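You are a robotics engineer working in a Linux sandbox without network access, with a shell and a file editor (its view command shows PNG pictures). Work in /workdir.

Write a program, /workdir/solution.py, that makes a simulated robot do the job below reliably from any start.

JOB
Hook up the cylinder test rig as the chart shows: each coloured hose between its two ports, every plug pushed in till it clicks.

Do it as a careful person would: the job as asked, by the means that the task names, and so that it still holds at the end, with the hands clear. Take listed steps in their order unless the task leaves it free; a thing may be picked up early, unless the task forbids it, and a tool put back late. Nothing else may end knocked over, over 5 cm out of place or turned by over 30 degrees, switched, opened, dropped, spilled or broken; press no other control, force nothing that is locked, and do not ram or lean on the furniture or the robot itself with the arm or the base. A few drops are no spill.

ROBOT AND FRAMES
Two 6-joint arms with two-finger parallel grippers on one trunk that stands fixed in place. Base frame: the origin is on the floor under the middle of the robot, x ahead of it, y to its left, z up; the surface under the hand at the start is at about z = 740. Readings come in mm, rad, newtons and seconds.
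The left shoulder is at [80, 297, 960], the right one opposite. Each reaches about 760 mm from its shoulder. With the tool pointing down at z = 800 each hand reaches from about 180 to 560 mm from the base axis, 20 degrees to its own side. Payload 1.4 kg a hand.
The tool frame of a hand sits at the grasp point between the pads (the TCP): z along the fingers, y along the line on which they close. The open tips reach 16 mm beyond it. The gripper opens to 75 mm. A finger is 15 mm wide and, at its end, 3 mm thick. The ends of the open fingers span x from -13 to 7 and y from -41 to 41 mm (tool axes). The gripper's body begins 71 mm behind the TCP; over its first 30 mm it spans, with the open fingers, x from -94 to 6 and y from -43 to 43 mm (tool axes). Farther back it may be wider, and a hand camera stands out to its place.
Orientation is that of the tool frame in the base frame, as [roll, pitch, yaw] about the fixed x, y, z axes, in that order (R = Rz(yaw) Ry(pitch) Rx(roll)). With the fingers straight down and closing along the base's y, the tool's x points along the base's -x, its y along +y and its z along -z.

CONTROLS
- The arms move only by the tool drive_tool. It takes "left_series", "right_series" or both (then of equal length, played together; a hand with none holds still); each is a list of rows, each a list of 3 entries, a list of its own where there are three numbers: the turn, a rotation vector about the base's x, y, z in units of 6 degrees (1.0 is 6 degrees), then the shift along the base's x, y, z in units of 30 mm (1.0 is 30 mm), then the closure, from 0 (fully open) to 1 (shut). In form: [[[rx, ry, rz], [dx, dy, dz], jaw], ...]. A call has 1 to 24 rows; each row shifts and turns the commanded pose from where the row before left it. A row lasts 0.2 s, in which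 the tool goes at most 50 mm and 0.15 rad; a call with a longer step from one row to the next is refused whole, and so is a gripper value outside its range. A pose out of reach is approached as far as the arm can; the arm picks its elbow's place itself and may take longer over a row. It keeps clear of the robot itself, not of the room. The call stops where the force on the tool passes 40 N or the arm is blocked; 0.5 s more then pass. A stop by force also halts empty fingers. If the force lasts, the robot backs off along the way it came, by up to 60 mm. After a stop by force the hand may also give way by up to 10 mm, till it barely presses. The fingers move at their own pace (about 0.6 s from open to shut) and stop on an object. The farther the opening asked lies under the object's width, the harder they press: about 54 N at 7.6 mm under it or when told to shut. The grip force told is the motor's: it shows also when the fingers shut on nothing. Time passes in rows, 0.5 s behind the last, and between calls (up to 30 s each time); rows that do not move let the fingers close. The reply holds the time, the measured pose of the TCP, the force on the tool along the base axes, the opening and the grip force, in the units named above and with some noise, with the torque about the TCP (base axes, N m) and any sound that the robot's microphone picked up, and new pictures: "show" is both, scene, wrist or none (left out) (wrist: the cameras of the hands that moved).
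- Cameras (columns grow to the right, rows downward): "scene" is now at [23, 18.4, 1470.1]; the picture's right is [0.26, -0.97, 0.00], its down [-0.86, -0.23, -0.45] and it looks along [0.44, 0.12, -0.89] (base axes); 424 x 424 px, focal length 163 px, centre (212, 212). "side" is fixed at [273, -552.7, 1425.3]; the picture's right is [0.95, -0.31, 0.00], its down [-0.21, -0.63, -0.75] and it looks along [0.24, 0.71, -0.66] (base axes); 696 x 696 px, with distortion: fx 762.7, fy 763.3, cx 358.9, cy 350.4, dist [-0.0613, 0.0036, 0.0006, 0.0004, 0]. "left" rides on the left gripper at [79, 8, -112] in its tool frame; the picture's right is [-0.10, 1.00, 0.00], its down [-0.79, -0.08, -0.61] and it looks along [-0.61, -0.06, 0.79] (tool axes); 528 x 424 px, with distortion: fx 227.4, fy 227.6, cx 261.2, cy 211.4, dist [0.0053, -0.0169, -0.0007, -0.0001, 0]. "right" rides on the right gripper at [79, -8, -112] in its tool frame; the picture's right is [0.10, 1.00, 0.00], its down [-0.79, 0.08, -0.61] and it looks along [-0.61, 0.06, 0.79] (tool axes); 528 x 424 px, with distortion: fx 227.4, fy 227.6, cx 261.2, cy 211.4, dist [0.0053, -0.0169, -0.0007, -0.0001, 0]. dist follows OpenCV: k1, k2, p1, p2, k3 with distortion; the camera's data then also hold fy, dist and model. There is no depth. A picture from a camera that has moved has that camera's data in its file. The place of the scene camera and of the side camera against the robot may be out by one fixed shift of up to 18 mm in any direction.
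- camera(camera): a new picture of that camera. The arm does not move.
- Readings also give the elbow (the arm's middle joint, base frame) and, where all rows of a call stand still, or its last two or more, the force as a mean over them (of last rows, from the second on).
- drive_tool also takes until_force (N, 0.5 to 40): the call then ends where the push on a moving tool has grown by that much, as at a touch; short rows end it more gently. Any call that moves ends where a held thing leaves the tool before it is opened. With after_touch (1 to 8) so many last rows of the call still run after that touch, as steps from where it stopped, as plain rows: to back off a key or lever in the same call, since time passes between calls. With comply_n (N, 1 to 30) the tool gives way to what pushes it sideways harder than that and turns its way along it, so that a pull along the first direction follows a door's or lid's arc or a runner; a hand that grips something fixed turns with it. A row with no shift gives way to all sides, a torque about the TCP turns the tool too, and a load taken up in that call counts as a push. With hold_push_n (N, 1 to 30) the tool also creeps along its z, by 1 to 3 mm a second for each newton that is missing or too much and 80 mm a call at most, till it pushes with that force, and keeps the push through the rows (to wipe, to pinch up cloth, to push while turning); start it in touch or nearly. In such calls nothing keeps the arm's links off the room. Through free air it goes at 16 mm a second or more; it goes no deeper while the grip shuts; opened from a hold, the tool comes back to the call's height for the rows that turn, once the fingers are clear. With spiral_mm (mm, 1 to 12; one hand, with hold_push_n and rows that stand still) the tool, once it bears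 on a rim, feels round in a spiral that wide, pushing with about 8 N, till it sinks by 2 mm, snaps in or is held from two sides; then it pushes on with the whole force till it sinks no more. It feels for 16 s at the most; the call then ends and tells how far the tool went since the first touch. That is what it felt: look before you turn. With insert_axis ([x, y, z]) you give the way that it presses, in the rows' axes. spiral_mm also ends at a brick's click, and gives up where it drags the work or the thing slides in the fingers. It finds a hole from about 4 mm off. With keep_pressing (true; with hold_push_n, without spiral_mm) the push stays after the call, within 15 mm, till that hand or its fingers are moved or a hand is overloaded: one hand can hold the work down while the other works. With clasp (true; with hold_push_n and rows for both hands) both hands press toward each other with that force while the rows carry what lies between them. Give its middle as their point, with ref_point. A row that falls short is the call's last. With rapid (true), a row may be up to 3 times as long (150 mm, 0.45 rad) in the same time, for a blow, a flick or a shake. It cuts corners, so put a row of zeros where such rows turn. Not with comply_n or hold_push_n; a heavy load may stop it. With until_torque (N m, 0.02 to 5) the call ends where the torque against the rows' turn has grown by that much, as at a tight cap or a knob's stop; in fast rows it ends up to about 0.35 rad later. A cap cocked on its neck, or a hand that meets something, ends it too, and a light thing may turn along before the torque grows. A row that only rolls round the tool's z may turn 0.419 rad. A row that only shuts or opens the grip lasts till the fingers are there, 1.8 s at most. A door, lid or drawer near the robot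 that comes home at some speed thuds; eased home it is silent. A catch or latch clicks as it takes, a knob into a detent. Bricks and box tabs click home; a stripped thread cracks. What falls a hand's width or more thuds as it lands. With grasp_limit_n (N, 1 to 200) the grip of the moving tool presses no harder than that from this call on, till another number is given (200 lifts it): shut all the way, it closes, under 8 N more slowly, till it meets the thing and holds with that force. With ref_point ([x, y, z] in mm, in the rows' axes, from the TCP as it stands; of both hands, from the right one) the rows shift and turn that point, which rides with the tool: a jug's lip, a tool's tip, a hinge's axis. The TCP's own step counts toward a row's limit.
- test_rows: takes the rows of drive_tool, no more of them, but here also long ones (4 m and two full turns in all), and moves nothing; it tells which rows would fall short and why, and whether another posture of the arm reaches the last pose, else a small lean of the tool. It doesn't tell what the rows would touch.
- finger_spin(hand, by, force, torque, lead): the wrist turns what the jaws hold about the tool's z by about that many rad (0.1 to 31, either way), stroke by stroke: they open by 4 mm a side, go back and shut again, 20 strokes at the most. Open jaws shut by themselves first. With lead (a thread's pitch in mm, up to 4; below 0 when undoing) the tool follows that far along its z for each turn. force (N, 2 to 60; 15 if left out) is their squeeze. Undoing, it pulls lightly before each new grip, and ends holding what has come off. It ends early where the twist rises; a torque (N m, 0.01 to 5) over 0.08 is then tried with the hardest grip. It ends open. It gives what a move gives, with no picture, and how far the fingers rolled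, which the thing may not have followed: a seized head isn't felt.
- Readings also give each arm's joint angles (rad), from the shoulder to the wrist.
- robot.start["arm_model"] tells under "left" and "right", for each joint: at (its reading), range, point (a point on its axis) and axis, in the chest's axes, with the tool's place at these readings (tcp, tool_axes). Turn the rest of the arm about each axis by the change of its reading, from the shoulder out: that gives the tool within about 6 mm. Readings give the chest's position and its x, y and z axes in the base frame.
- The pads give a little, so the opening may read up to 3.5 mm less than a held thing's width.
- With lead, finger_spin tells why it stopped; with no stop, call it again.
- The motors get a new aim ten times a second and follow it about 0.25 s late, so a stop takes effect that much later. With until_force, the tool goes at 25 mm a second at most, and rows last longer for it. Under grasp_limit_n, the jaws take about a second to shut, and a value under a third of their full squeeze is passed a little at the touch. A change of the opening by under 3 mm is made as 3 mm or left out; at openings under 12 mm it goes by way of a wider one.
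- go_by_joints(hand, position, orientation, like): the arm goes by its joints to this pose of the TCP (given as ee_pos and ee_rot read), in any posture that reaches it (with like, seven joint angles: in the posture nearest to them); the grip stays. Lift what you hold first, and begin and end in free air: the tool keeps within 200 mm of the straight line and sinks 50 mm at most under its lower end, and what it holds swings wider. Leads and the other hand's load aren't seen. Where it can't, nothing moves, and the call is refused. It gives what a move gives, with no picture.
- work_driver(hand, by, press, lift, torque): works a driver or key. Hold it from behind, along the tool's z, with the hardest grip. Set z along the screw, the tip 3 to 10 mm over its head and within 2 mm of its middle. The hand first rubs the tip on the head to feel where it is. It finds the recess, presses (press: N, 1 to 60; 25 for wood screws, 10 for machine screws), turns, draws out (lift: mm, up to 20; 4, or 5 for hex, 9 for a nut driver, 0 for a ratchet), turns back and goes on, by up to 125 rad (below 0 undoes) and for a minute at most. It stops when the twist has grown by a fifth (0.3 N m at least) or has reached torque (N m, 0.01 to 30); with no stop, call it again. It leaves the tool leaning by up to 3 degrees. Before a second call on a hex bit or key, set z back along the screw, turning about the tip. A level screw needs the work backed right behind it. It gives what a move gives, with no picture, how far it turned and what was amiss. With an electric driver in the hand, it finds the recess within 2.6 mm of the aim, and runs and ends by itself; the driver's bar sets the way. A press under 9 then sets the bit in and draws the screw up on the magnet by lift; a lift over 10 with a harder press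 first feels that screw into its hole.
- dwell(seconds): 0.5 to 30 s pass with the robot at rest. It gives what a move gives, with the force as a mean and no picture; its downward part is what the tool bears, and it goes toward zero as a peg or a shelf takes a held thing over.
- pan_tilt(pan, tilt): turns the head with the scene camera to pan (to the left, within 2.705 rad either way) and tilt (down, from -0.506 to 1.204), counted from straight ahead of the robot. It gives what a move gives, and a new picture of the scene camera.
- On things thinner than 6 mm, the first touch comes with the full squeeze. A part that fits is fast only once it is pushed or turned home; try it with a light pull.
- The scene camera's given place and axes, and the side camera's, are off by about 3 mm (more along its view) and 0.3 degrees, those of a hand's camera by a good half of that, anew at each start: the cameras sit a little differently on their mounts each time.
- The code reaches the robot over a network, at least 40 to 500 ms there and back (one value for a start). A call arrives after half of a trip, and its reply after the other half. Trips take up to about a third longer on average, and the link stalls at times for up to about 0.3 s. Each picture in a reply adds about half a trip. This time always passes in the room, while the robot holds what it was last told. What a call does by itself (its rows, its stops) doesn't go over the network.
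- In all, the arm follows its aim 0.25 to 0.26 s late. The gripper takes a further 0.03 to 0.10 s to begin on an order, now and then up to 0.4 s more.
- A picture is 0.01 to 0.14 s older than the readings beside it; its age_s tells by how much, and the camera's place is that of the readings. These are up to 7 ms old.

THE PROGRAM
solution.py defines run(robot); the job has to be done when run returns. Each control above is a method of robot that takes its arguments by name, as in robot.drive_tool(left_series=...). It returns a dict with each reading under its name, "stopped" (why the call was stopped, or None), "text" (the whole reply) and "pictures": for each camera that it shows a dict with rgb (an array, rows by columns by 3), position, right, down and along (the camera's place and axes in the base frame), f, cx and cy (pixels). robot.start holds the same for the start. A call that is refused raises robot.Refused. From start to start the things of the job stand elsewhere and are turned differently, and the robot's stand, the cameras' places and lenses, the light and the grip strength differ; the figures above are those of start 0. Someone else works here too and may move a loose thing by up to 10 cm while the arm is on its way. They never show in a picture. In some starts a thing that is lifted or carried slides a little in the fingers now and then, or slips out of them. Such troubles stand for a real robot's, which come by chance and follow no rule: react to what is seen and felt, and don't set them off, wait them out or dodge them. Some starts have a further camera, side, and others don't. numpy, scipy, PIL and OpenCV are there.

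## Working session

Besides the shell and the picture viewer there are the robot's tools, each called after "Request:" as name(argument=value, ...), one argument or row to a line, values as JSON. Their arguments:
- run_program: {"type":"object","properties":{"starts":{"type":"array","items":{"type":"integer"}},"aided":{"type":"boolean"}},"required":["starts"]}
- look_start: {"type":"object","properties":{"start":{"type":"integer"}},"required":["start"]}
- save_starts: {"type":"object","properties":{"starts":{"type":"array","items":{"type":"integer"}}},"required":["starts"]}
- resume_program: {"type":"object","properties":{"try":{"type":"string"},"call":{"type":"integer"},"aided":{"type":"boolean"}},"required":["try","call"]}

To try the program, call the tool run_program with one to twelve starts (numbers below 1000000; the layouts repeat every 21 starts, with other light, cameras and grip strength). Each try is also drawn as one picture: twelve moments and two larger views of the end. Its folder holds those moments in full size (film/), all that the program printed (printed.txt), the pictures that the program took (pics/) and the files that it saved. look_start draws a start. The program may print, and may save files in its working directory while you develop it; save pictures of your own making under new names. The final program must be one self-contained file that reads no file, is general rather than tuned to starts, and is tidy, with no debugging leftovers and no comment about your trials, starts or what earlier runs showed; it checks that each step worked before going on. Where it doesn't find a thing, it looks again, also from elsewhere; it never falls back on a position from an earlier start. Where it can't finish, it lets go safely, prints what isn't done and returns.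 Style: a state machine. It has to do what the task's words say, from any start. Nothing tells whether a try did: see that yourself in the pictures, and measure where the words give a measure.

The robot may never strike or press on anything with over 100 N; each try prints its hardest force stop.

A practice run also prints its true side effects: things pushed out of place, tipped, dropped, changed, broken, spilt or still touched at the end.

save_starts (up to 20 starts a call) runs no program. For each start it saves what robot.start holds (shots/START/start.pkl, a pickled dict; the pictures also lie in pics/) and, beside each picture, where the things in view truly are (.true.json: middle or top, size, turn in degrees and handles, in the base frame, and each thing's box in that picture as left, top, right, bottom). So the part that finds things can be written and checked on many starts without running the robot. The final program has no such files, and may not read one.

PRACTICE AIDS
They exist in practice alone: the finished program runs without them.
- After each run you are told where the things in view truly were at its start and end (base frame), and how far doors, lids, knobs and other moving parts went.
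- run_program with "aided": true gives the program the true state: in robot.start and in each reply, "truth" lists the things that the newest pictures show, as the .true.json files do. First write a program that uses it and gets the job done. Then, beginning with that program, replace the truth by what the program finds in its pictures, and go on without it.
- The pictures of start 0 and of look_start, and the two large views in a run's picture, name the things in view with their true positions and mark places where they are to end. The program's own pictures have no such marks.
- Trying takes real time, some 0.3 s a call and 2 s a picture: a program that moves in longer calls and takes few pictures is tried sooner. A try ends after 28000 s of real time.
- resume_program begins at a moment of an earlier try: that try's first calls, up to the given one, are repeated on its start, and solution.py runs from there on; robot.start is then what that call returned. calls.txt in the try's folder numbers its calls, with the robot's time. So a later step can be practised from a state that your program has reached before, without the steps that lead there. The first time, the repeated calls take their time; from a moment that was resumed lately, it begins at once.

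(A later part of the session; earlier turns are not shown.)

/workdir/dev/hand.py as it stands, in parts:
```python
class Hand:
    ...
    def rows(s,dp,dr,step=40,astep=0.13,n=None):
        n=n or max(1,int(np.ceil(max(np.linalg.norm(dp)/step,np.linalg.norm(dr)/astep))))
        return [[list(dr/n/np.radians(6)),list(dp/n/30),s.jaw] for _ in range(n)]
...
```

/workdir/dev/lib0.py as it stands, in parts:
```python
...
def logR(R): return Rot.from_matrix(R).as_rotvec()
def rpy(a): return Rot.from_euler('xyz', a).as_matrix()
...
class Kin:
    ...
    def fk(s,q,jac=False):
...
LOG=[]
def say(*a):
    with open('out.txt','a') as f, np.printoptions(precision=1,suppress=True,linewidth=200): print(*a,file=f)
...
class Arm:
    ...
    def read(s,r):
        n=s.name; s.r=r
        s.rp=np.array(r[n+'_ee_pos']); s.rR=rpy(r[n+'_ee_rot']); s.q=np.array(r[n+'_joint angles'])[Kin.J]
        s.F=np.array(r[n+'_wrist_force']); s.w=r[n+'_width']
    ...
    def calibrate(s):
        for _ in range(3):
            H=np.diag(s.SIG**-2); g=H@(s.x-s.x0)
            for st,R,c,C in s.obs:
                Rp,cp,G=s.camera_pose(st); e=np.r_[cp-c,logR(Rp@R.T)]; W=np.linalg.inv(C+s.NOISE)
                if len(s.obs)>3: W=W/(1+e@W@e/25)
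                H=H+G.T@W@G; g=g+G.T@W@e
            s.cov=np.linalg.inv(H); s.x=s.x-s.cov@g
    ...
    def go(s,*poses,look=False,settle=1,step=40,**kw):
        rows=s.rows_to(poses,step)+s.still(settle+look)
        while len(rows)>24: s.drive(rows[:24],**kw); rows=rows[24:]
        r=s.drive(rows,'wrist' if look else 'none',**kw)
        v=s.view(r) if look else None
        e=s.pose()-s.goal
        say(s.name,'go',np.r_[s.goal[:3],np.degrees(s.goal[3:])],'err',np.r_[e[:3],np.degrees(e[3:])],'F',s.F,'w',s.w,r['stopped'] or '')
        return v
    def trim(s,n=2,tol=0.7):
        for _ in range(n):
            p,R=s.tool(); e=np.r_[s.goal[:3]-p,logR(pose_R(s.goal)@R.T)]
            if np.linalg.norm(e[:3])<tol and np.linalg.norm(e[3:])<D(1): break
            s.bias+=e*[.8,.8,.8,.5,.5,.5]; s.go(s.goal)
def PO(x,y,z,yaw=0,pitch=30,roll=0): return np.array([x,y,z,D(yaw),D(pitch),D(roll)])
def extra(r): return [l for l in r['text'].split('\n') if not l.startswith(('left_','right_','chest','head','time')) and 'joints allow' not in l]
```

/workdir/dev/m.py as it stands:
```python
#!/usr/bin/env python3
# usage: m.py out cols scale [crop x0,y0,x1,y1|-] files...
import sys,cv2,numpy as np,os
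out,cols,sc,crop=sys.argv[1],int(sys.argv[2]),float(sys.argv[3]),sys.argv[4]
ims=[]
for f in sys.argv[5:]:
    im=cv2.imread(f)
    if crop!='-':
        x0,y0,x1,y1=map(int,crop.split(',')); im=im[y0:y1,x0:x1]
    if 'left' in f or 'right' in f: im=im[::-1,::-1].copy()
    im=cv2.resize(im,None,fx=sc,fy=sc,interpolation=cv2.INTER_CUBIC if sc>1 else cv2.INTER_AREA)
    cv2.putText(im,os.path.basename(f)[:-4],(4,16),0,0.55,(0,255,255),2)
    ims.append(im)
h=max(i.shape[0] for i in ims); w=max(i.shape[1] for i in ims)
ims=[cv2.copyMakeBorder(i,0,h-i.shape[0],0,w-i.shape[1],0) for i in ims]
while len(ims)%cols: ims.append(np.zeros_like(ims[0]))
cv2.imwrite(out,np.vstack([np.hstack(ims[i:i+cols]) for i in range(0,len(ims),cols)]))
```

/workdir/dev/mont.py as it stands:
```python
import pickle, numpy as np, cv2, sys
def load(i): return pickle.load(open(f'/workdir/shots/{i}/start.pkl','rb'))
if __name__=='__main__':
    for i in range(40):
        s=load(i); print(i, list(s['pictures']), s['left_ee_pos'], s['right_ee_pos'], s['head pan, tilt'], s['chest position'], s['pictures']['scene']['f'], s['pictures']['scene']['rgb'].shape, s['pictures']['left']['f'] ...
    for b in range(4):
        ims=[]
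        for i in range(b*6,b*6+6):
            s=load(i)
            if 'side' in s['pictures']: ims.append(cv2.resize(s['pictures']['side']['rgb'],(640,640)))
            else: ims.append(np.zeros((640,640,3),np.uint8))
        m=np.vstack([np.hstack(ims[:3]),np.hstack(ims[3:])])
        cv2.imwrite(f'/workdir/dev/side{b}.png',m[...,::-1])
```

View /workdir/dev/v.png

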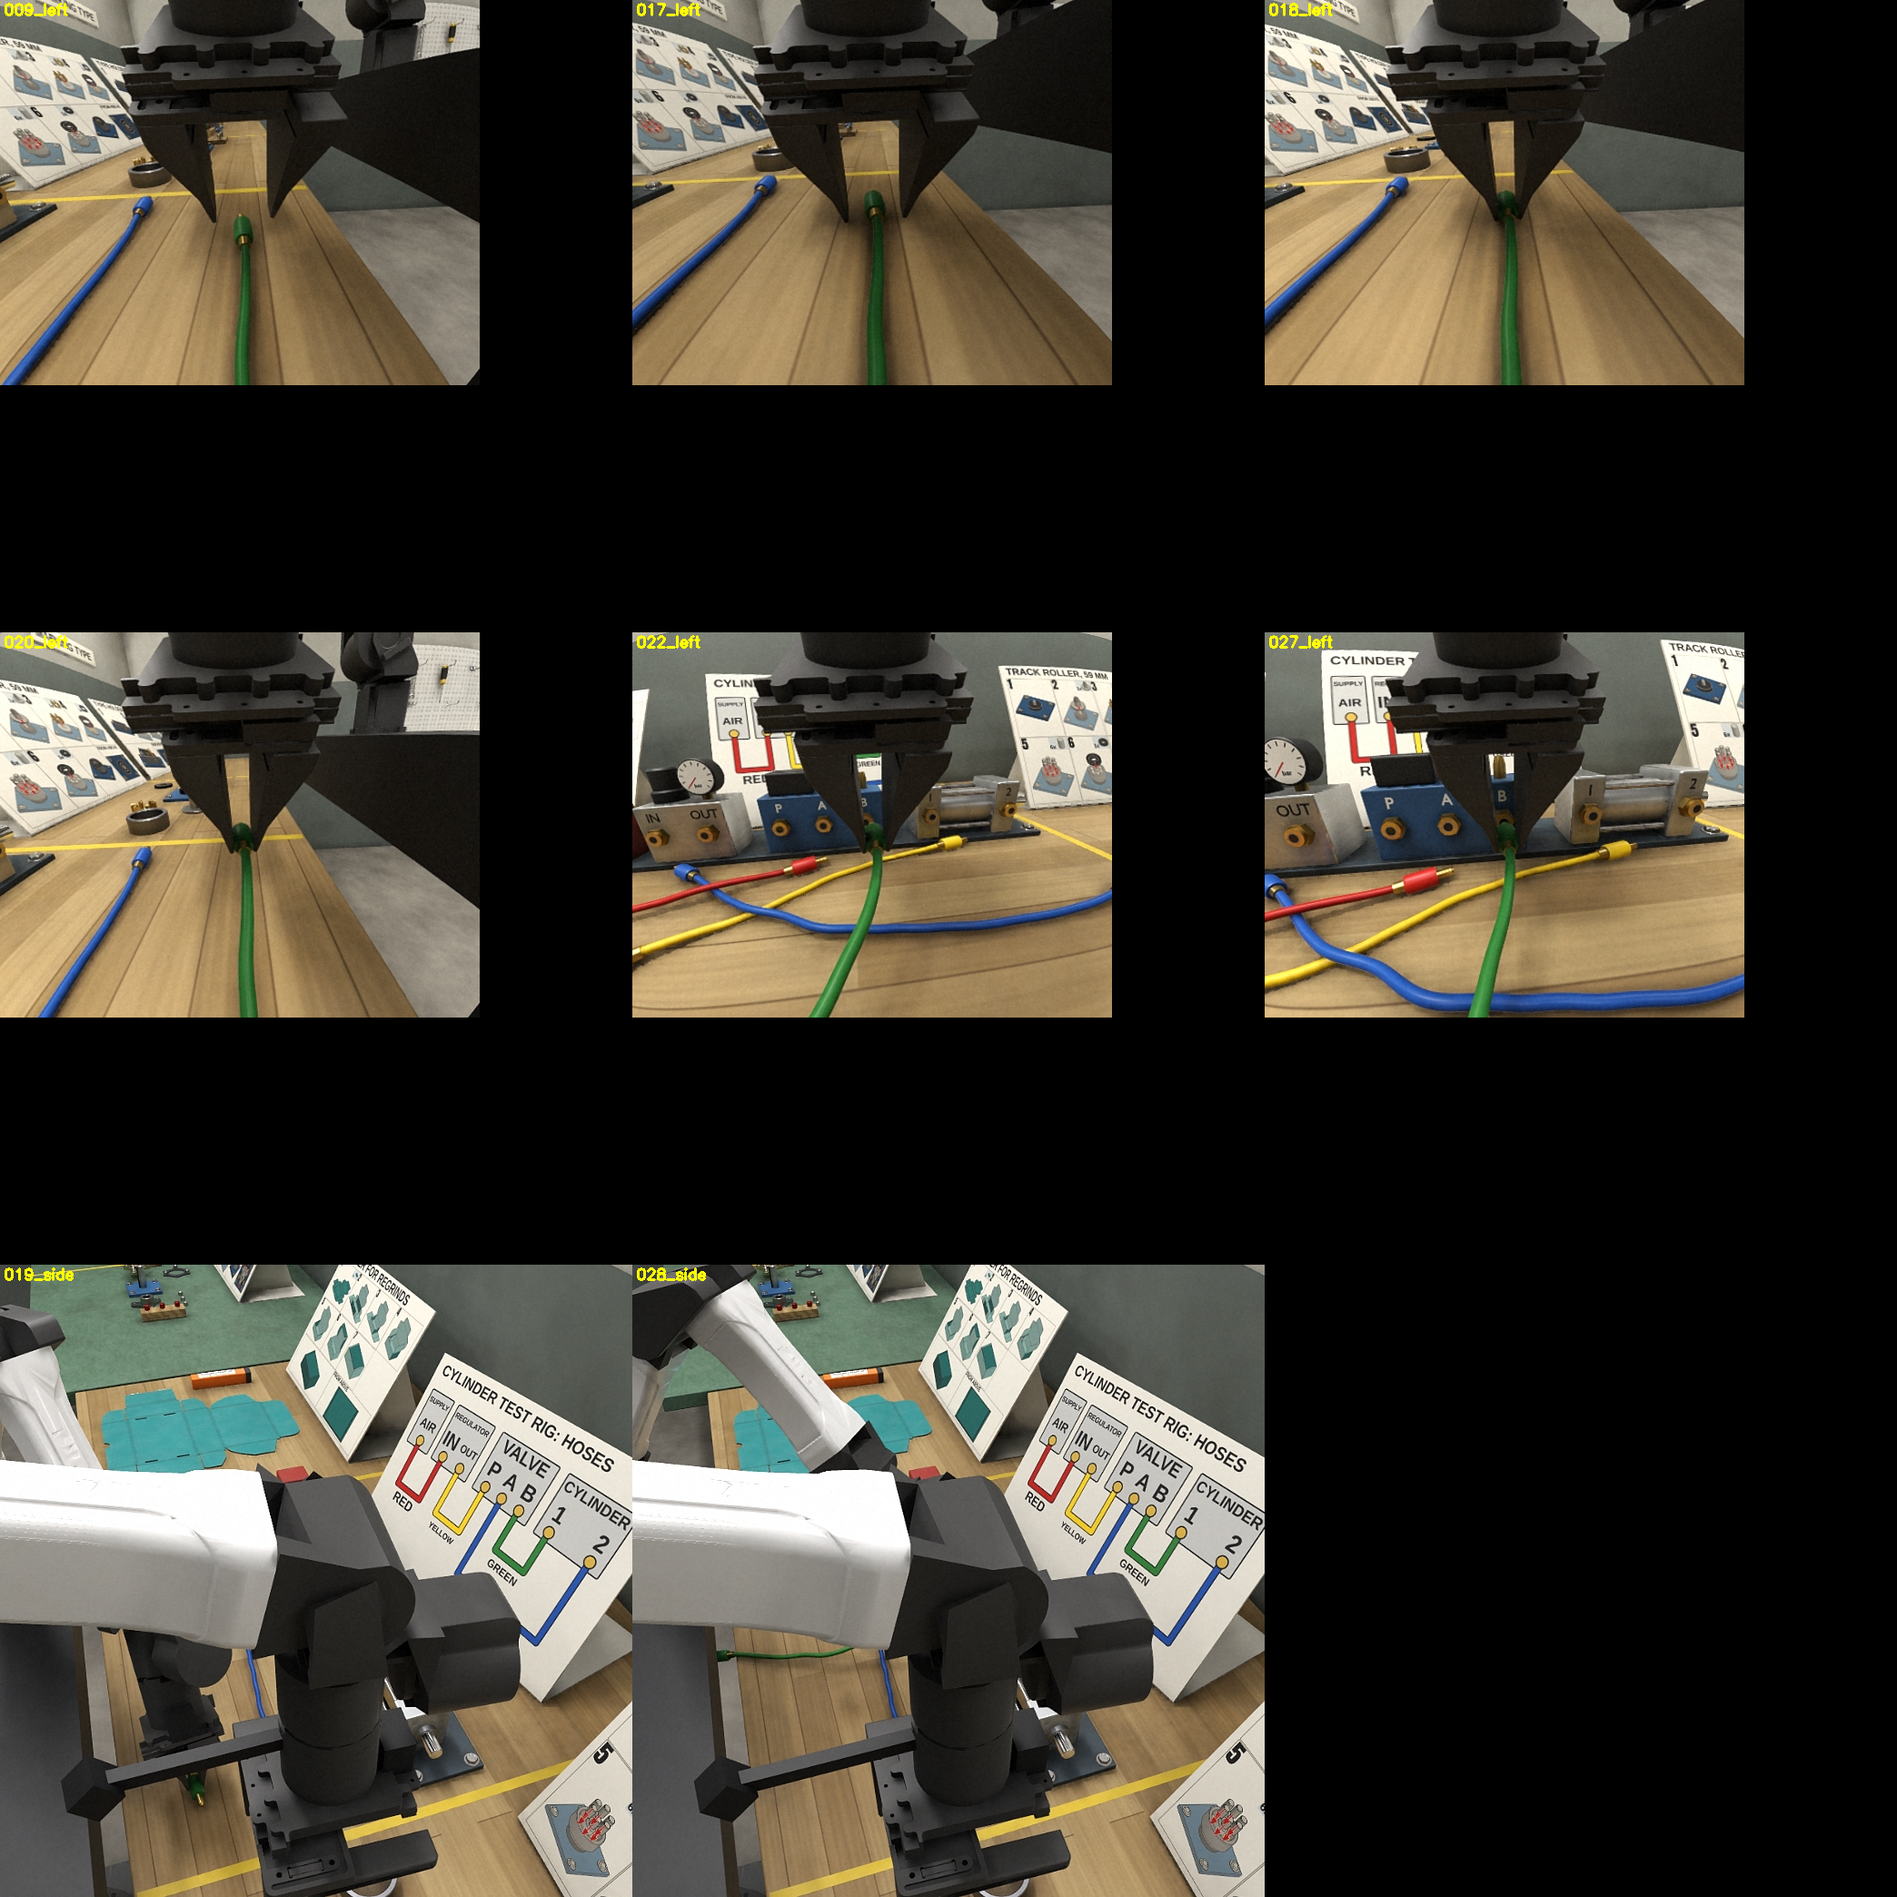

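```bash
cd /workdir/runs/005_start0/pics; /workdir/dev/m.py /workdir/dev/v.png 5 4 220,140,300,240 009_left.png 017_left.png 018_left.png 020_left.png 027_left.png; ls ../film; python3 -c "
import cv2; print(cv2.imread('../film.png').shape)"
```

```text
00_0s.png
01_7s.png
02_7s.png
03_13s.png
04_18s.png
05_18s.png
06_23s.png
07_23s.png
08_30s.png
09_35s.png
10_35s.png
11_40s.png
(1000, 1280, 3)
```

View /workdir/dev/v.png

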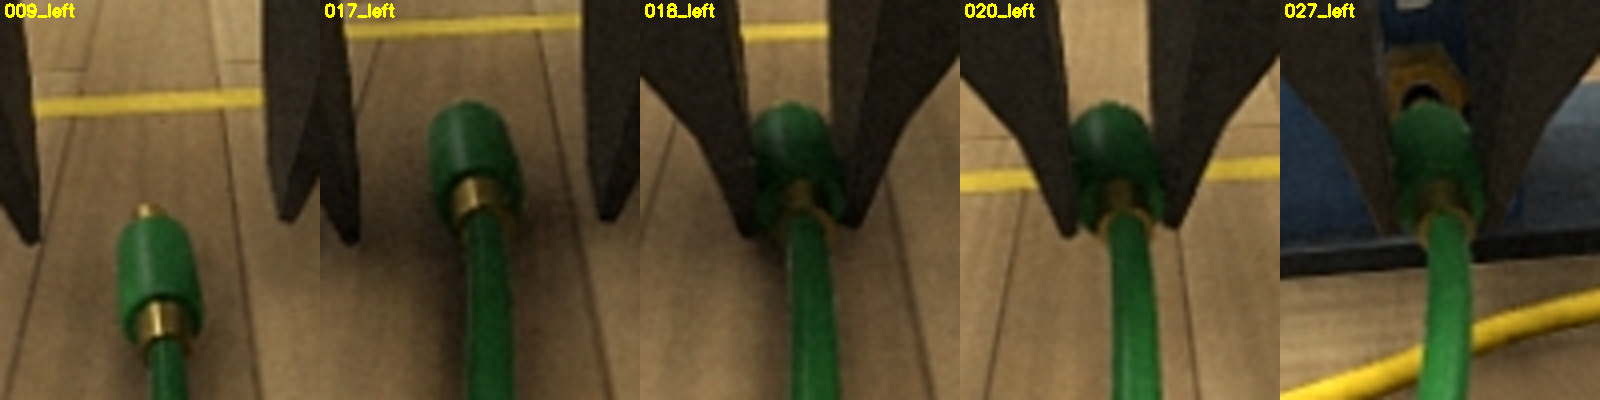

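View /workdir/runs/005_start0/film.png

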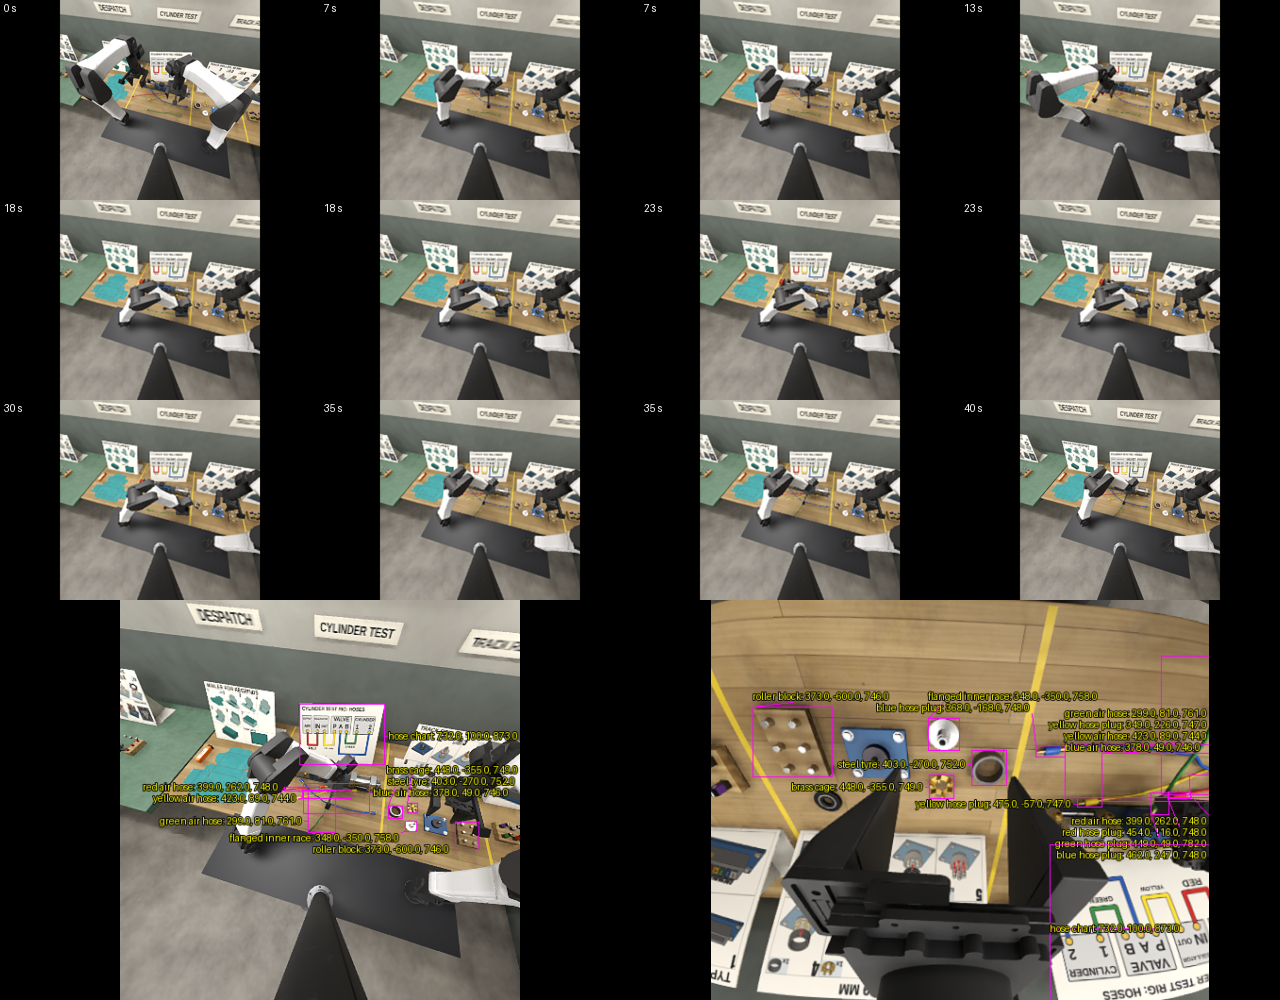

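```bash
cd /workdir/dev; cat > e4.py <<'E'

def run(robot):
    st0=pickle.load(open('/workdir/runs/005_start0/log.pkl','rb'))[0]
    now=robot.start; robot.start=st0
    L=Arm(robot,'left'); L.read(now); L.jaw=1
    L.x,L.obs,L.cp,L.cR,L.bias,L.goal=pickle.load(open('/workdir/runs/005_start0/state.pkl','rb')); L.calibrate()
    try:
        L.go(PO(-52,-48,47,0)); L.trim(); L.go(L.goal,look=True)
        for x in np.arange(-50,-23,2.0):
            L.go(PO(x,-48,47,0)); say(extra(L.r))
            if L.F[0]<-30: break
        L.go(L.goal,look=True)
        x1=L.goal[0]
        for x in (4,8,10,12,14):
            L.go(PO(x1-x,-48,47,0)); say(extra(L.r))
            if L.F[0]>10: break
        L.go(L.goal,look=True)
    finally:
        pickle.dump([robot.start]+LOG,open('log.pkl','wb')); pickle.dump((L.x,L.obs,L.cp,L.cR,L.bias,L.goal),open('state.pkl','wb'))
E
cat lib0.py e4.py > ../solution.py; tail -3 ../runs/005_start0/calls.txt
```

```text
20 37.6 s drive_tool
21 39.0 s drive_tool
22 39.4 s camera
```

Request:
resume_program(
  try="runs/005_start0",
  call=22,
)

```text
start 0: the program ran to its end; ended at 69 s after 24 calls; force stops 0; side effects: green hose b is still touched; picture: runs/006_start0/film.png
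truly, at the start (base frame, mm): red air hose middle [399.0, 262.0, 748.0]; red hose plug middle [338.0, 406.0, 747.0], turned -158.0 degrees; red hose plug middle [454.0, 116.0, 748.0], turned 22.0 degrees; yellow air hose middle [423.0, 89.0, 744.0]; yellow hose plug middle [349.0, 226.0, 747.0], turned -146.0 degrees; yellow hose plug middle [475.0, -57.0, 747.0], turned 15.0 degrees; green air hose middle [248.0, 41.0, 744.0]; green hose plug middle [235.0, 197.0, 747.0], turned -178.0 degrees; green hose plug middle [260.0, -114.0, 747.0], turned 5.0 degrees; blue air hose middle [378.0, 49.0, 746.0]; blue hose plug middle [462.0, 247.0, 748.0], turned -33.0 degrees; blue hose plug middle [368.0, -168.0, 748.0], turned -171.0 degrees; teal mailer right inner wall middle [333.0, 506.0, 741.0], turned to 0.0 degrees (shut 90.0, open 0.0); steel tyre middle [403.0, -270.0, 752.0], turned -90.0 degrees; teal mailer right wall top middle [333.0, 535.0, 741.0], turned to 0.0 degrees (shut 90.0, open 0.0); teal mailer right outer wall middle [333.0, 565.0, 741.0], turned to -0.0 degrees (shut 90.0, open 0.0)
truly, at the end (base frame, mm): red air hose middle [399.0, 262.0, 748.0]; red hose plug middle [454.0, 116.0, 748.0], turned 22.0 degrees; yellow air hose middle [423.0, 89.0, 744.0]; yellow hose plug middle [475.0, -57.0, 747.0], turned 15.0 degrees; green air hose middle [306.0, 77.0, 756.0]; green hose plug middle [155.0, 111.0, 738.0], turned -178.0 degrees; green hose plug middle [460.0, 53.0, 771.0], turned -117.0 degrees; blue air hose middle [378.0, 49.0, 746.0]; blue hose plug middle [462.0, 247.0, 748.0], turned -33.0 degrees; blue hose plug middle [368.0, -168.0, 748.0], turned -171.0 degrees; flanged inner race middle [348.0, -350.0, 758.0], turned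 -90.0 degrees; steel tyre middle [403.0, -270.0, 752.0], turned -90.0 degrees; brass cage middle [448.0, -355.0, 749.0], turned -80.0 degrees; hose chart middle [732.0, 100.0, 873.0], turned -77.0 degrees; roller block middle [373.0, -600.0, 746.0], turned -90.0 degrees; leaflet middle [677.0, -465.0, 873.0], turned -90.0 degrees
truly, parts that move: teal mailer right inner wall turns from 90 (shut) to 0 (open) degrees: 0 at the start, 0 to 0 on the way, 0 at the end; teal mailer right wall top turns from 90 (shut) to 0 (open) degrees: 0 at the start, 0 to 0 on the way, 0 at the end; teal mailer right outer wall turns from 90 (shut) to 0 (open) degrees: -0 at the start, -0 to -0 on the way, -0 at the end
```

```bash
cd /workdir/runs/006_start0; grep -v '^\[\]' out.txt | cut -c1-150 | sed 's/left go//'; cd pics; /workdir/dev/m.py /workdir/dev/v.png 3 4 190,130,330,260 $(ls 0*left.png | tail -3)
```

```text
 [-52. -48.  47.   0.  30.   0.] err [-0.8 -0.2  0.4  0.  -0.1 -0.2] F [-2.5  2.   0.5] w 13.3 
 [-52. -48.  47.   0.  30.   0.] err [ 0.1 -0.4  0.2  0.  -0.1 -0.2] F [-2.9  1.7  0.6] w 13.3 
  view left ['OUT', 'P', 'A', '1', '2'] n 178/315 innov [-0.9 -1.1  0.4] [ 0.   0.3 -0.2]
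 [-52. -48.  47.   0.  30.   0.] err [-0.2 -0.4 -0.  -0.  -0.2 -0.2] F [-3.   2.2  0.8] w 13.3 
 [-50. -48.  47.   0.  30.   0.] err [-0.1 -1.  -0.1 -0.2 -0.  -0.2] F [-2.9  1.6  0.2] w 13.3 
 [-48. -48.  47.   0.  30.   0.] err [-1.3 -1.6 -0.4 -0.1 -0.2 -0.1] F [-2.3  2.4  0. ] w 13.3 
 [-46. -48.  47.   0.  30.   0.] err [-2.  -1.1 -0.5 -0.1 -0.2 -0.1] F [-2.7  2.6  1. ] w 13.3 
 [-44. -48.  47.   0.  30.   0.] err [-3.6 -1.  -0.5 -0.3 -0.5  0.2] F [-4.6  1.7  2.4] w 13.3 
 [-42. -48.  47.   0.  30.   0.] err [-5.3 -0.1 -1.9 -0.2 -1.   0.5] F [-3.5  2.7  0.6] w 13.7 
 [-40. -48.  47.   0.  30.   0.] err [-7.   0.1 -2.2 -0.5 -1.4  0.3] F [-4.6  1.8  1.4] w 13.3 
 [-38. -48.  47.   0.  30.   0.] err [-8.7  0.3 -3.3 -0.5 -1.7  0.5] F [-6.3  2.6  1.6] w 13.3 
 [-36. -48.  47.   0.  30.   0.] err [-10.4   0.4  -3.4  -0.7  -2.2   0.7] F [-6.6  1.9  1.3] w 13.7 
 [-34. -48.  47.   0.  30.   0.] err [-12.6   0.6  -3.7  -0.6  -2.4   0.6] F [-5.9  1.6  2.7] w 13.3 
 [-32. -48.  47.   0.  30.   0.] err [-14.3   0.8  -4.   -0.8  -3.1   0.6] F [-6.8  2.   1.9] w 13.3 
 [-30. -48.  47.   0.  30.   0.] err [-15.6   1.2  -4.9  -1.   -3.4   0.6] F [-7.8  1.4  1.2] w 13.3 
 [-28. -48.  47.   0.  30.   0.] err [-17.5   1.4  -5.1  -1.   -3.8   0.7] F [-8.   1.1  2.2] w 13.3 
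 [-26. -48.  47.   0.  30.   0.] err [-19.2   1.6  -6.2  -1.1  -4.3   0.7] F [-9.5  1.9  3.1] w 13.3 
 [-24. -48.  47.   0.  30.   0.] err [-17.2   1.5  -7.5  -1.   -4.1   0.5] F [-5.3  2.4 -3. ] w 13.3 
  view left ['P', 'A', '1', '2'] n 164/286 innov [-1.9 -1.3 -0.3] [ 0.   0.2 -0.3]
 [-24. -48.  47.   0.  30.   0.] err [-17.6   1.5  -7.8  -1.   -4.1   0.5] F [-4.7  0.6 -2.7] w 13.3 
 [-28. -48.  47.   0.  30.   0.] err [-11.5   2.2  -8.1  -0.8  -3.    0.8] F [ 0.9 -2.2 -1.8] w 13.3 
 [-32. -48.  47.   0.  30.   0.] err [-9.6  1.9 -7.7 -0.9 -2.5  0.7] F [ 1.5 -1.6 -0.8] w 13.3 
 [-34. -48.  47.   0.  30.   0.] err [-8.2  2.1 -7.6 -0.8 -2.3  0.7] F [ 2.5 -1.3 -3.5] w 13.3 
 [-36. -48.  47.   0.  30.   0.] err [-6.9  2.5 -7.  -0.9 -1.9  0.9] F [ 3.7 -2.3 -4.4] w 13.3 
 [-38. -48.  47.   0.  30.   0.] err [-6.   2.8 -7.  -0.9 -1.7  1. ] F [ 3.9 -1.5 -5.4] w 13.3 
  view left ['OUT', 'P', 'A', '1', '2'] n 166/300 innov [ 0.6  1.4 -1.5] [0.2 0.2 0.1]
 [-38. -48.  47.   0.  30.   0.] err [-6.3  3.  -7.4 -0.9 -1.7  1.1] F [ 4.  -0.7 -5.1] w 13.3 
```

View /workdir/dev/v.png

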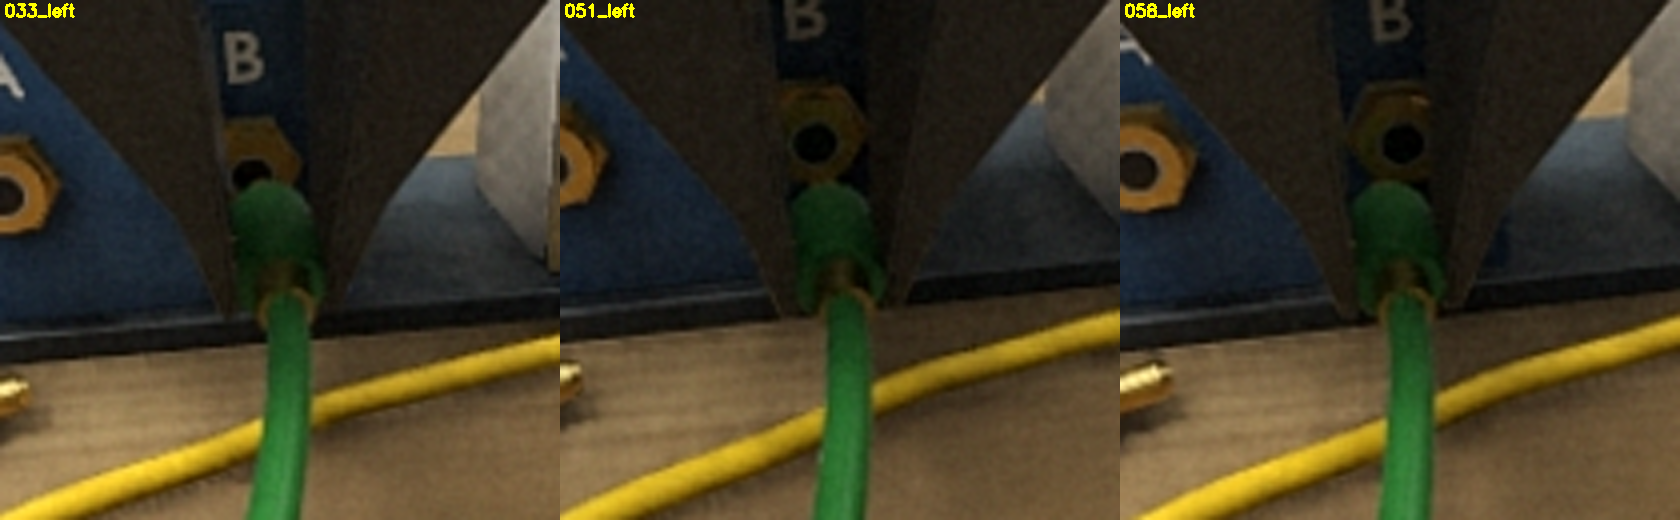

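```bash
cd /workdir/dev; cat > c5.py <<'E'
from lib0 import *
import glob
np.set_printoptions(precision=2,suppress=True,linewidth=190)
data=[]
for run in sorted(glob.glob('../runs/004_*')):
  log=pickle.load(open(run+'/log.pkl','rb')); st=log[0]
  for h in ('left','right'):
    k=Kin(st['arm_model'][h],np.array(st['chest position'])); rows=[]; qp=None
    for r in log[1:]:
        if h not in r['pictures'] or 'cmd' not in r: continue
        q=np.array(r[h+'_joint angles'])[k.J]; p,R,J,_=k.fk(q,True); J[:3]/=1000
        e=np.r_[(r['cmd'][0]-r[h+'_ee_pos'])/1000,logR(r['cmd'][1]@rpy(r[h+'_ee_rot']).T)]
        dq=np.linalg.solve(J,e); tau=J.T@np.r_[r[h+'_mean force'],r[h+'_ft_torque']]
        if qp is not None: rows.append(np.r_[np.degrees(dq),tau,np.sign(q-qp)])
        qp=q
    A=np.array(rows); print(run[-7:],h,'dq mean',A[:,:6].mean(0),'dq*sign',(A[:,:6]*A[:,12:]).mean(0),'resid',(A[:,:6]-A[:,:6].mean(0)-A[:,12:]*(A[:,:6]*A[:,12:]).mean(0)).std(0),'tau*sg',(A[:,6:12]*A[:,12:]).mean(0))
log=pickle.load(open('../runs/006_start0/log.pkl','rb')); st=log[0]; k=Kin(st['arm_model']['left'],np.array(st['chest position']))
x,obs,cp,cR,bias,goal=pickle.load(open('../runs/006_start0/state.pkl','rb'))
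xs=[-52]*3+list(np.arange(-50,-23,2.0))+[-24,-28,-32,-34,-36,-38,-38]; rows=[]
for r,xx in zip(log[1:],xs):
    q=np.array(r['left_joint angles'])[k.J]; p,R,J,_=k.fk(q,True); J[:3]/=1000
    e=np.r_[(cp+[xx+38,0,0]-r['left_ee_pos'])/1000,logR(cR@rpy(r['left_ee_rot']).T)]
    dq=np.linalg.solve(J,e); tau=J.T@np.r_[r['left_wrist_force'],r['left_ft_torque']]
    rows.append(np.r_[dq,tau]); print(xx,np.degrees(dq),tau,r['left_ft_torque'])
A=np.array(rows); print([np.polyfit(A[:,i],-A[:,6+i],1).round(2) for i in range(6)]); print(q,J)
E
python3 c5.py
```

```text
start13 left dq mean [-0.04 -0.34  0.36 -0.02 -0.12 -0.13] dq*sign [0.03 0.14 0.01 0.3  0.61 0.58] resid [0.1  0.26 0.32 0.36 0.16 0.11] tau*sg [ 0.01  0.11 -0.54  0.25 -0.04 -0.05]
start13 right dq mean [ 0.14 -0.09 -0.01  0.23  0.16  0.12] dq*sign [-0.01  0.19  0.09  0.49  0.41  0.6 ] resid [0.11 0.18 0.23 0.29 0.16 0.16] tau*sg [ 0.02  0.02 -0.35  0.15 -0.01 -0.04]
_start2 left dq mean [-0.07 -0.01  0.01  0.03 -0.14 -0.1 ] dq*sign [0.08 0.19 0.15 0.39 0.56 0.64] resid [0.23 0.32 0.58 0.52 0.2  0.27] tau*sg [ 0.04  0.13 -0.57  0.24 -0.03 -0.06]
_start2 right dq mean [ 0.18 -0.08  0.25 -0.08  0.2   0.21] dq*sign [0.05 0.18 0.11 0.45 0.49 0.54] resid [0.23 0.4  0.48 0.56 0.18 0.27] tau*sg [-0.01  0.04 -0.36  0.17  0.   -0.05]
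_start9 left dq mean [ 0.03 -0.14  0.06  0.04  0.04 -0.02] dq*sign [0.09 0.15 0.07 0.5  0.56 0.59] resid [0.21 0.39 0.57 0.45 0.18 0.28] tau*sg [-0.    0.11 -0.54  0.31 -0.03 -0.06]
_start9 right dq mean [ 0.03  0.03 -0.05  0.18  0.11  0.14] dq*sign [0.03 0.14 0.25 0.5  0.39 0.57] resid [0.18 0.34 0.37 0.49 0.17 0.17] tau*sg [ 0.02  0.04 -0.44  0.21 -0.02 -0.05]
-52 [ 0.17  0.5  -0.65  0.29  0.3  -0.26] [-0.12  0.32  1.09  0.71  0.07 -0.06] [0.01, 0.02, 0.04]
-52 [ 0.23  0.35 -0.41  0.23  0.32 -0.21] [ 0.1   0.25  1.06  0.68  0.03 -0.05] [0.01, -0.04, 0.04]
-52 [ 0.24  0.34 -0.39  0.22  0.33 -0.2 ] [-0.06  0.19  1.12  0.72  0.05 -0.04] [-0.05, -0.03, 0.04]
-50.0 [ 0.16  0.32 -0.41  0.37  0.28 -0.13] [ 0.15  0.41  1.14  0.69 -0.09 -0.02] [-0.07, 0.02, 0.02]
-48.0 [-0.03  0.27 -0.33  0.09  0.14 -0.32] [-0.3   0.48  1.2   0.7   0.16 -0.1 ] [0.0, -0.06, 0.01]
-46.0 [-0.03  0.4  -0.58  0.21  0.14 -0.32] [-0.25  0.09  1.05  0.69  0.15 -0.11] [-0.03, -0.07, -0.01]
-44.0 [-0.15  0.42 -0.5  -0.29  0.14 -0.28] [ 0.51 -0.35  1.01  0.81 -0.05 -0.02] [0.01, -0.06, 0.07]
-42.0 [-0.15  0.22 -0.33 -0.89  0.2  -0.39] [-0.12  0.39  1.43  0.9   0.09 -0.08] [-0.03, -0.05, 0.03]
-40.0 [-0.11  0.33 -0.51 -1.03  0.63 -0.19] [ 0.51  0.09  1.32  0.91 -0.09 -0.07] [0.0, -0.07, 0.02]
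-38.0 [-0.23  0.24 -0.54 -1.29  0.61 -0.33] [ 0.66  0.32  1.96  1.33 -0.15 -0.1 ] [-0.01, -0.05, 0.02]
-36.0 [-0.28  0.23 -0.4  -1.87  0.82 -0.24] [ 0.99  0.44  1.99  1.34 -0.31 -0.04] [-0.02, -0.01, 0.04]
-34.0 [-0.38  0.38 -0.7  -1.96  0.88 -0.45] [ 0.94 -0.31  1.3   1.04 -0.22 -0.05] [0.0, -0.06, 0.02]
-32.0 [-0.32  0.34 -0.52 -2.59  1.32 -0.37] [ 0.99  0.19  1.87  1.32 -0.24 -0.05] [0.01, -0.08, 0.05]
-30.0 [-0.29  0.36 -0.72 -2.57  1.59 -0.19] [ 1.47  0.57  2.23  1.47 -0.44 -0.01] [0.0, -0.07, 0.06]
-28.0 [-0.38  0.32 -0.61 -3.14  1.62 -0.38] [ 1.64  0.13  1.94  1.4  -0.51  0.01] [-0.03, -0.05, 0.05]
-26.0 [-0.36  0.17 -0.55 -3.48  1.94 -0.34] [ 1.76  0.03  2.33  1.74 -0.49 -0.07] [0.01, -0.08, 0.02]
-24.0 [-0.19 -0.07 -0.53 -2.93  1.98 -0.33] [ 0.48  2.44  3.11  1.68 -0.3  -0.13] [0.03, 0.16, -0.01]
-24 [-0.18 -0.09 -0.48 -2.94  1.98 -0.31] [ 0.99  1.99  2.39  1.24 -0.44 -0.03] [0.03, 0.1, 0.02]
-28 [ 0.06 -0.54 -0.01 -2.2   1.24 -0.03] [ 0.66  0.49 -0.23 -0.31 -0.35  0.08] [-0.04, 0.07, -0.04]
-32 [ 0.07 -0.47 -0.22 -1.46  1.07  0.27] [ 0.22  0.01 -0.57 -0.41 -0.12  0.07] [0.0, 0.03, 0.0]
-34 [ 0.14 -0.55 -0.09 -1.38  0.96  0.27] [-0.12  1.15 -0.   -0.31 -0.09  0.02] [0.01, 0.06, -0.04]
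-36 [ 0.18 -0.5  -0.13 -1.11  0.75  0.5 ] [-0.06  1.33 -0.29 -0.55 -0.19  0.08] [0.0, 0.13, -0.03]
-38 [ 0.18 -0.53 -0.12 -0.98  0.5   0.58] [-0.42  1.85  0.15 -0.36 -0.09  0.03] [0.01, 0.15, -0.03]
-38 [ 0.17 -0.5  -0.19 -0.95  0.5   0.57] [-0.78  1.71  0.14 -0.37  0.07  0.04] [-0.02, 0.08, 0.0]
[array([147.09,  -0.25]), array([69.75, -0.69]), array([206.91,   0.29]), array([13.32, -0.4 ]), array([16.76, -0.1 ]), array([-8.07,  0.01])]
[0.67 0.65 1.79 0.22 1.91 0.6 ] [[-0.26 -0.13 -0.3  -0.18  0.09  0.  ]
 [-0.38  0.1   0.23  0.14  0.14 -0.04]
 [-0.   -0.44 -0.28 -0.08  0.03  0.  ]
 [ 0.    0.62  0.62  0.62  0.7  -0.55]
 [ 0.    0.79  0.79  0.79 -0.55  0.01]
 [-1.    0.   -0.   -0.    0.46  0.84]]
```

```bash
cd /workdir/dev; cat > t5.py <<'E'
from lib0 import *
from mont import load
import json
np.set_printoptions(precision=2,suppress=True,linewidth=170)
W=[];S={}
can=np.full((800,1600,3),255,np.uint8)
def chroma(c): c=c+4.; return np.log(c[...,0]/c[...,1]),np.log(c[...,1]/c[...,2])
def wood(img):
    a,b=chroma(img); m=(a>0.05)&(a<0.5)&(b>0.15)&(b<0.8)&(img[...,0]>60)
    return np.median(img[m],0)
for i in range(40):
  s=load(i)
  for h in ('left','right'):
    img=s['pictures'][h]['rgb'].astype(np.float32); w=wood(img); W.append(w)
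    n=img*(np.array([170,135,90])/w)
    for t in json.load(open(f'../shots/{i}/pics/000_{h}.true.json'))['things']:
        if 'plug' in t['name'] and 'box' in t:
            x0,y0,x1,y1=t['box']; x,y=(x0+x1)//2,(y0+y1)//2
            if 0<x<527 and 0<y<170: S.setdefault(t['name'],[]).append(n[y,x])
W=np.array(W); print(W.mean(0),W.min(0),W.max(0),[ (v.mean(),v.std(),v.min(),v.max()) for v in chroma(W)])
for k,v in S.items():
    v=np.array(v); a,b=chroma(v); print(k,len(v),np.median(v,0),np.percentile(a,[5,50,95]),np.percentile(b,[5,50,95]))
import glob
for j,pat in enumerate(('../runs/004_start*/pics/0[0-4]5_*.png','../runs/00[56]_start*/pics/0*_left.png')):
  for f in glob.glob(pat):
    if 'left' not in f and 'right' not in f: continue
    img=cv2.imread(f)[...,::-1].astype(np.float32); n=cv2.GaussianBlur(img*(np.array([170,135,90])/wood(img)),(0,0),0.8)[:230].reshape(-1,3)
    n=n[n.max(1)>30]; a,b=chroma(n); X=np.clip(((a+1.5)*200).astype(int),0,799)+800*j; Y=np.clip(((2.4-b)*200).astype(int),0,799)
    can[Y,X]=np.clip(n[:,::-1],0,255)
for j in (0,1):
  for v in np.arange(-1,2.5,.5):
    cv2.line(can,(int((v+1.5)*200)+800*j,0),(int((v+1.5)*200)+800*j,799),(150,150,150)); cv2.putText(can,str(v),(int((v+1.5)*200)+800*j,12),0,.4,(0,0,0))
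    cv2.line(can,(0,int((2.4-v)*200)),(1599,int((2.4-v)*200)),(150,150,150)); cv2.putText(can,str(v),(0,int((2.4-v)*200)),0,.4,(0,0,0))
cv2.imwrite('v.png',can)
E
python3 t5.py
```

```text
[169.57 140.88  97.36] [115.  90.  61.] [208. 168. 123.] [(np.float32(0.18091743), np.float32(0.032027543), np.float32(0.069428556), np.float32(0.25951117)), (np.float32(0.35811338), np.float32(0.038151167), np.float32(0.24827951), np.float32(0.4248832))]
red hose plug 105 [223.64  78.11  71.65] [0.83 1.02 1.33] [0.06 0.09 0.13]
yellow hose plug 38 [249.48 208.65  65.1 ] [0.05 0.19 0.23] [0.95 1.12 1.49]
green hose plug 143 [ 86.46 146.04  80.29] [-0.68 -0.51 -0.38] [0.45 0.58 0.73]
blue hose plug 62 [ 83.6  114.77 183.01] [-0.43 -0.31 -0.24] [-0.57 -0.45 -0.37]
```

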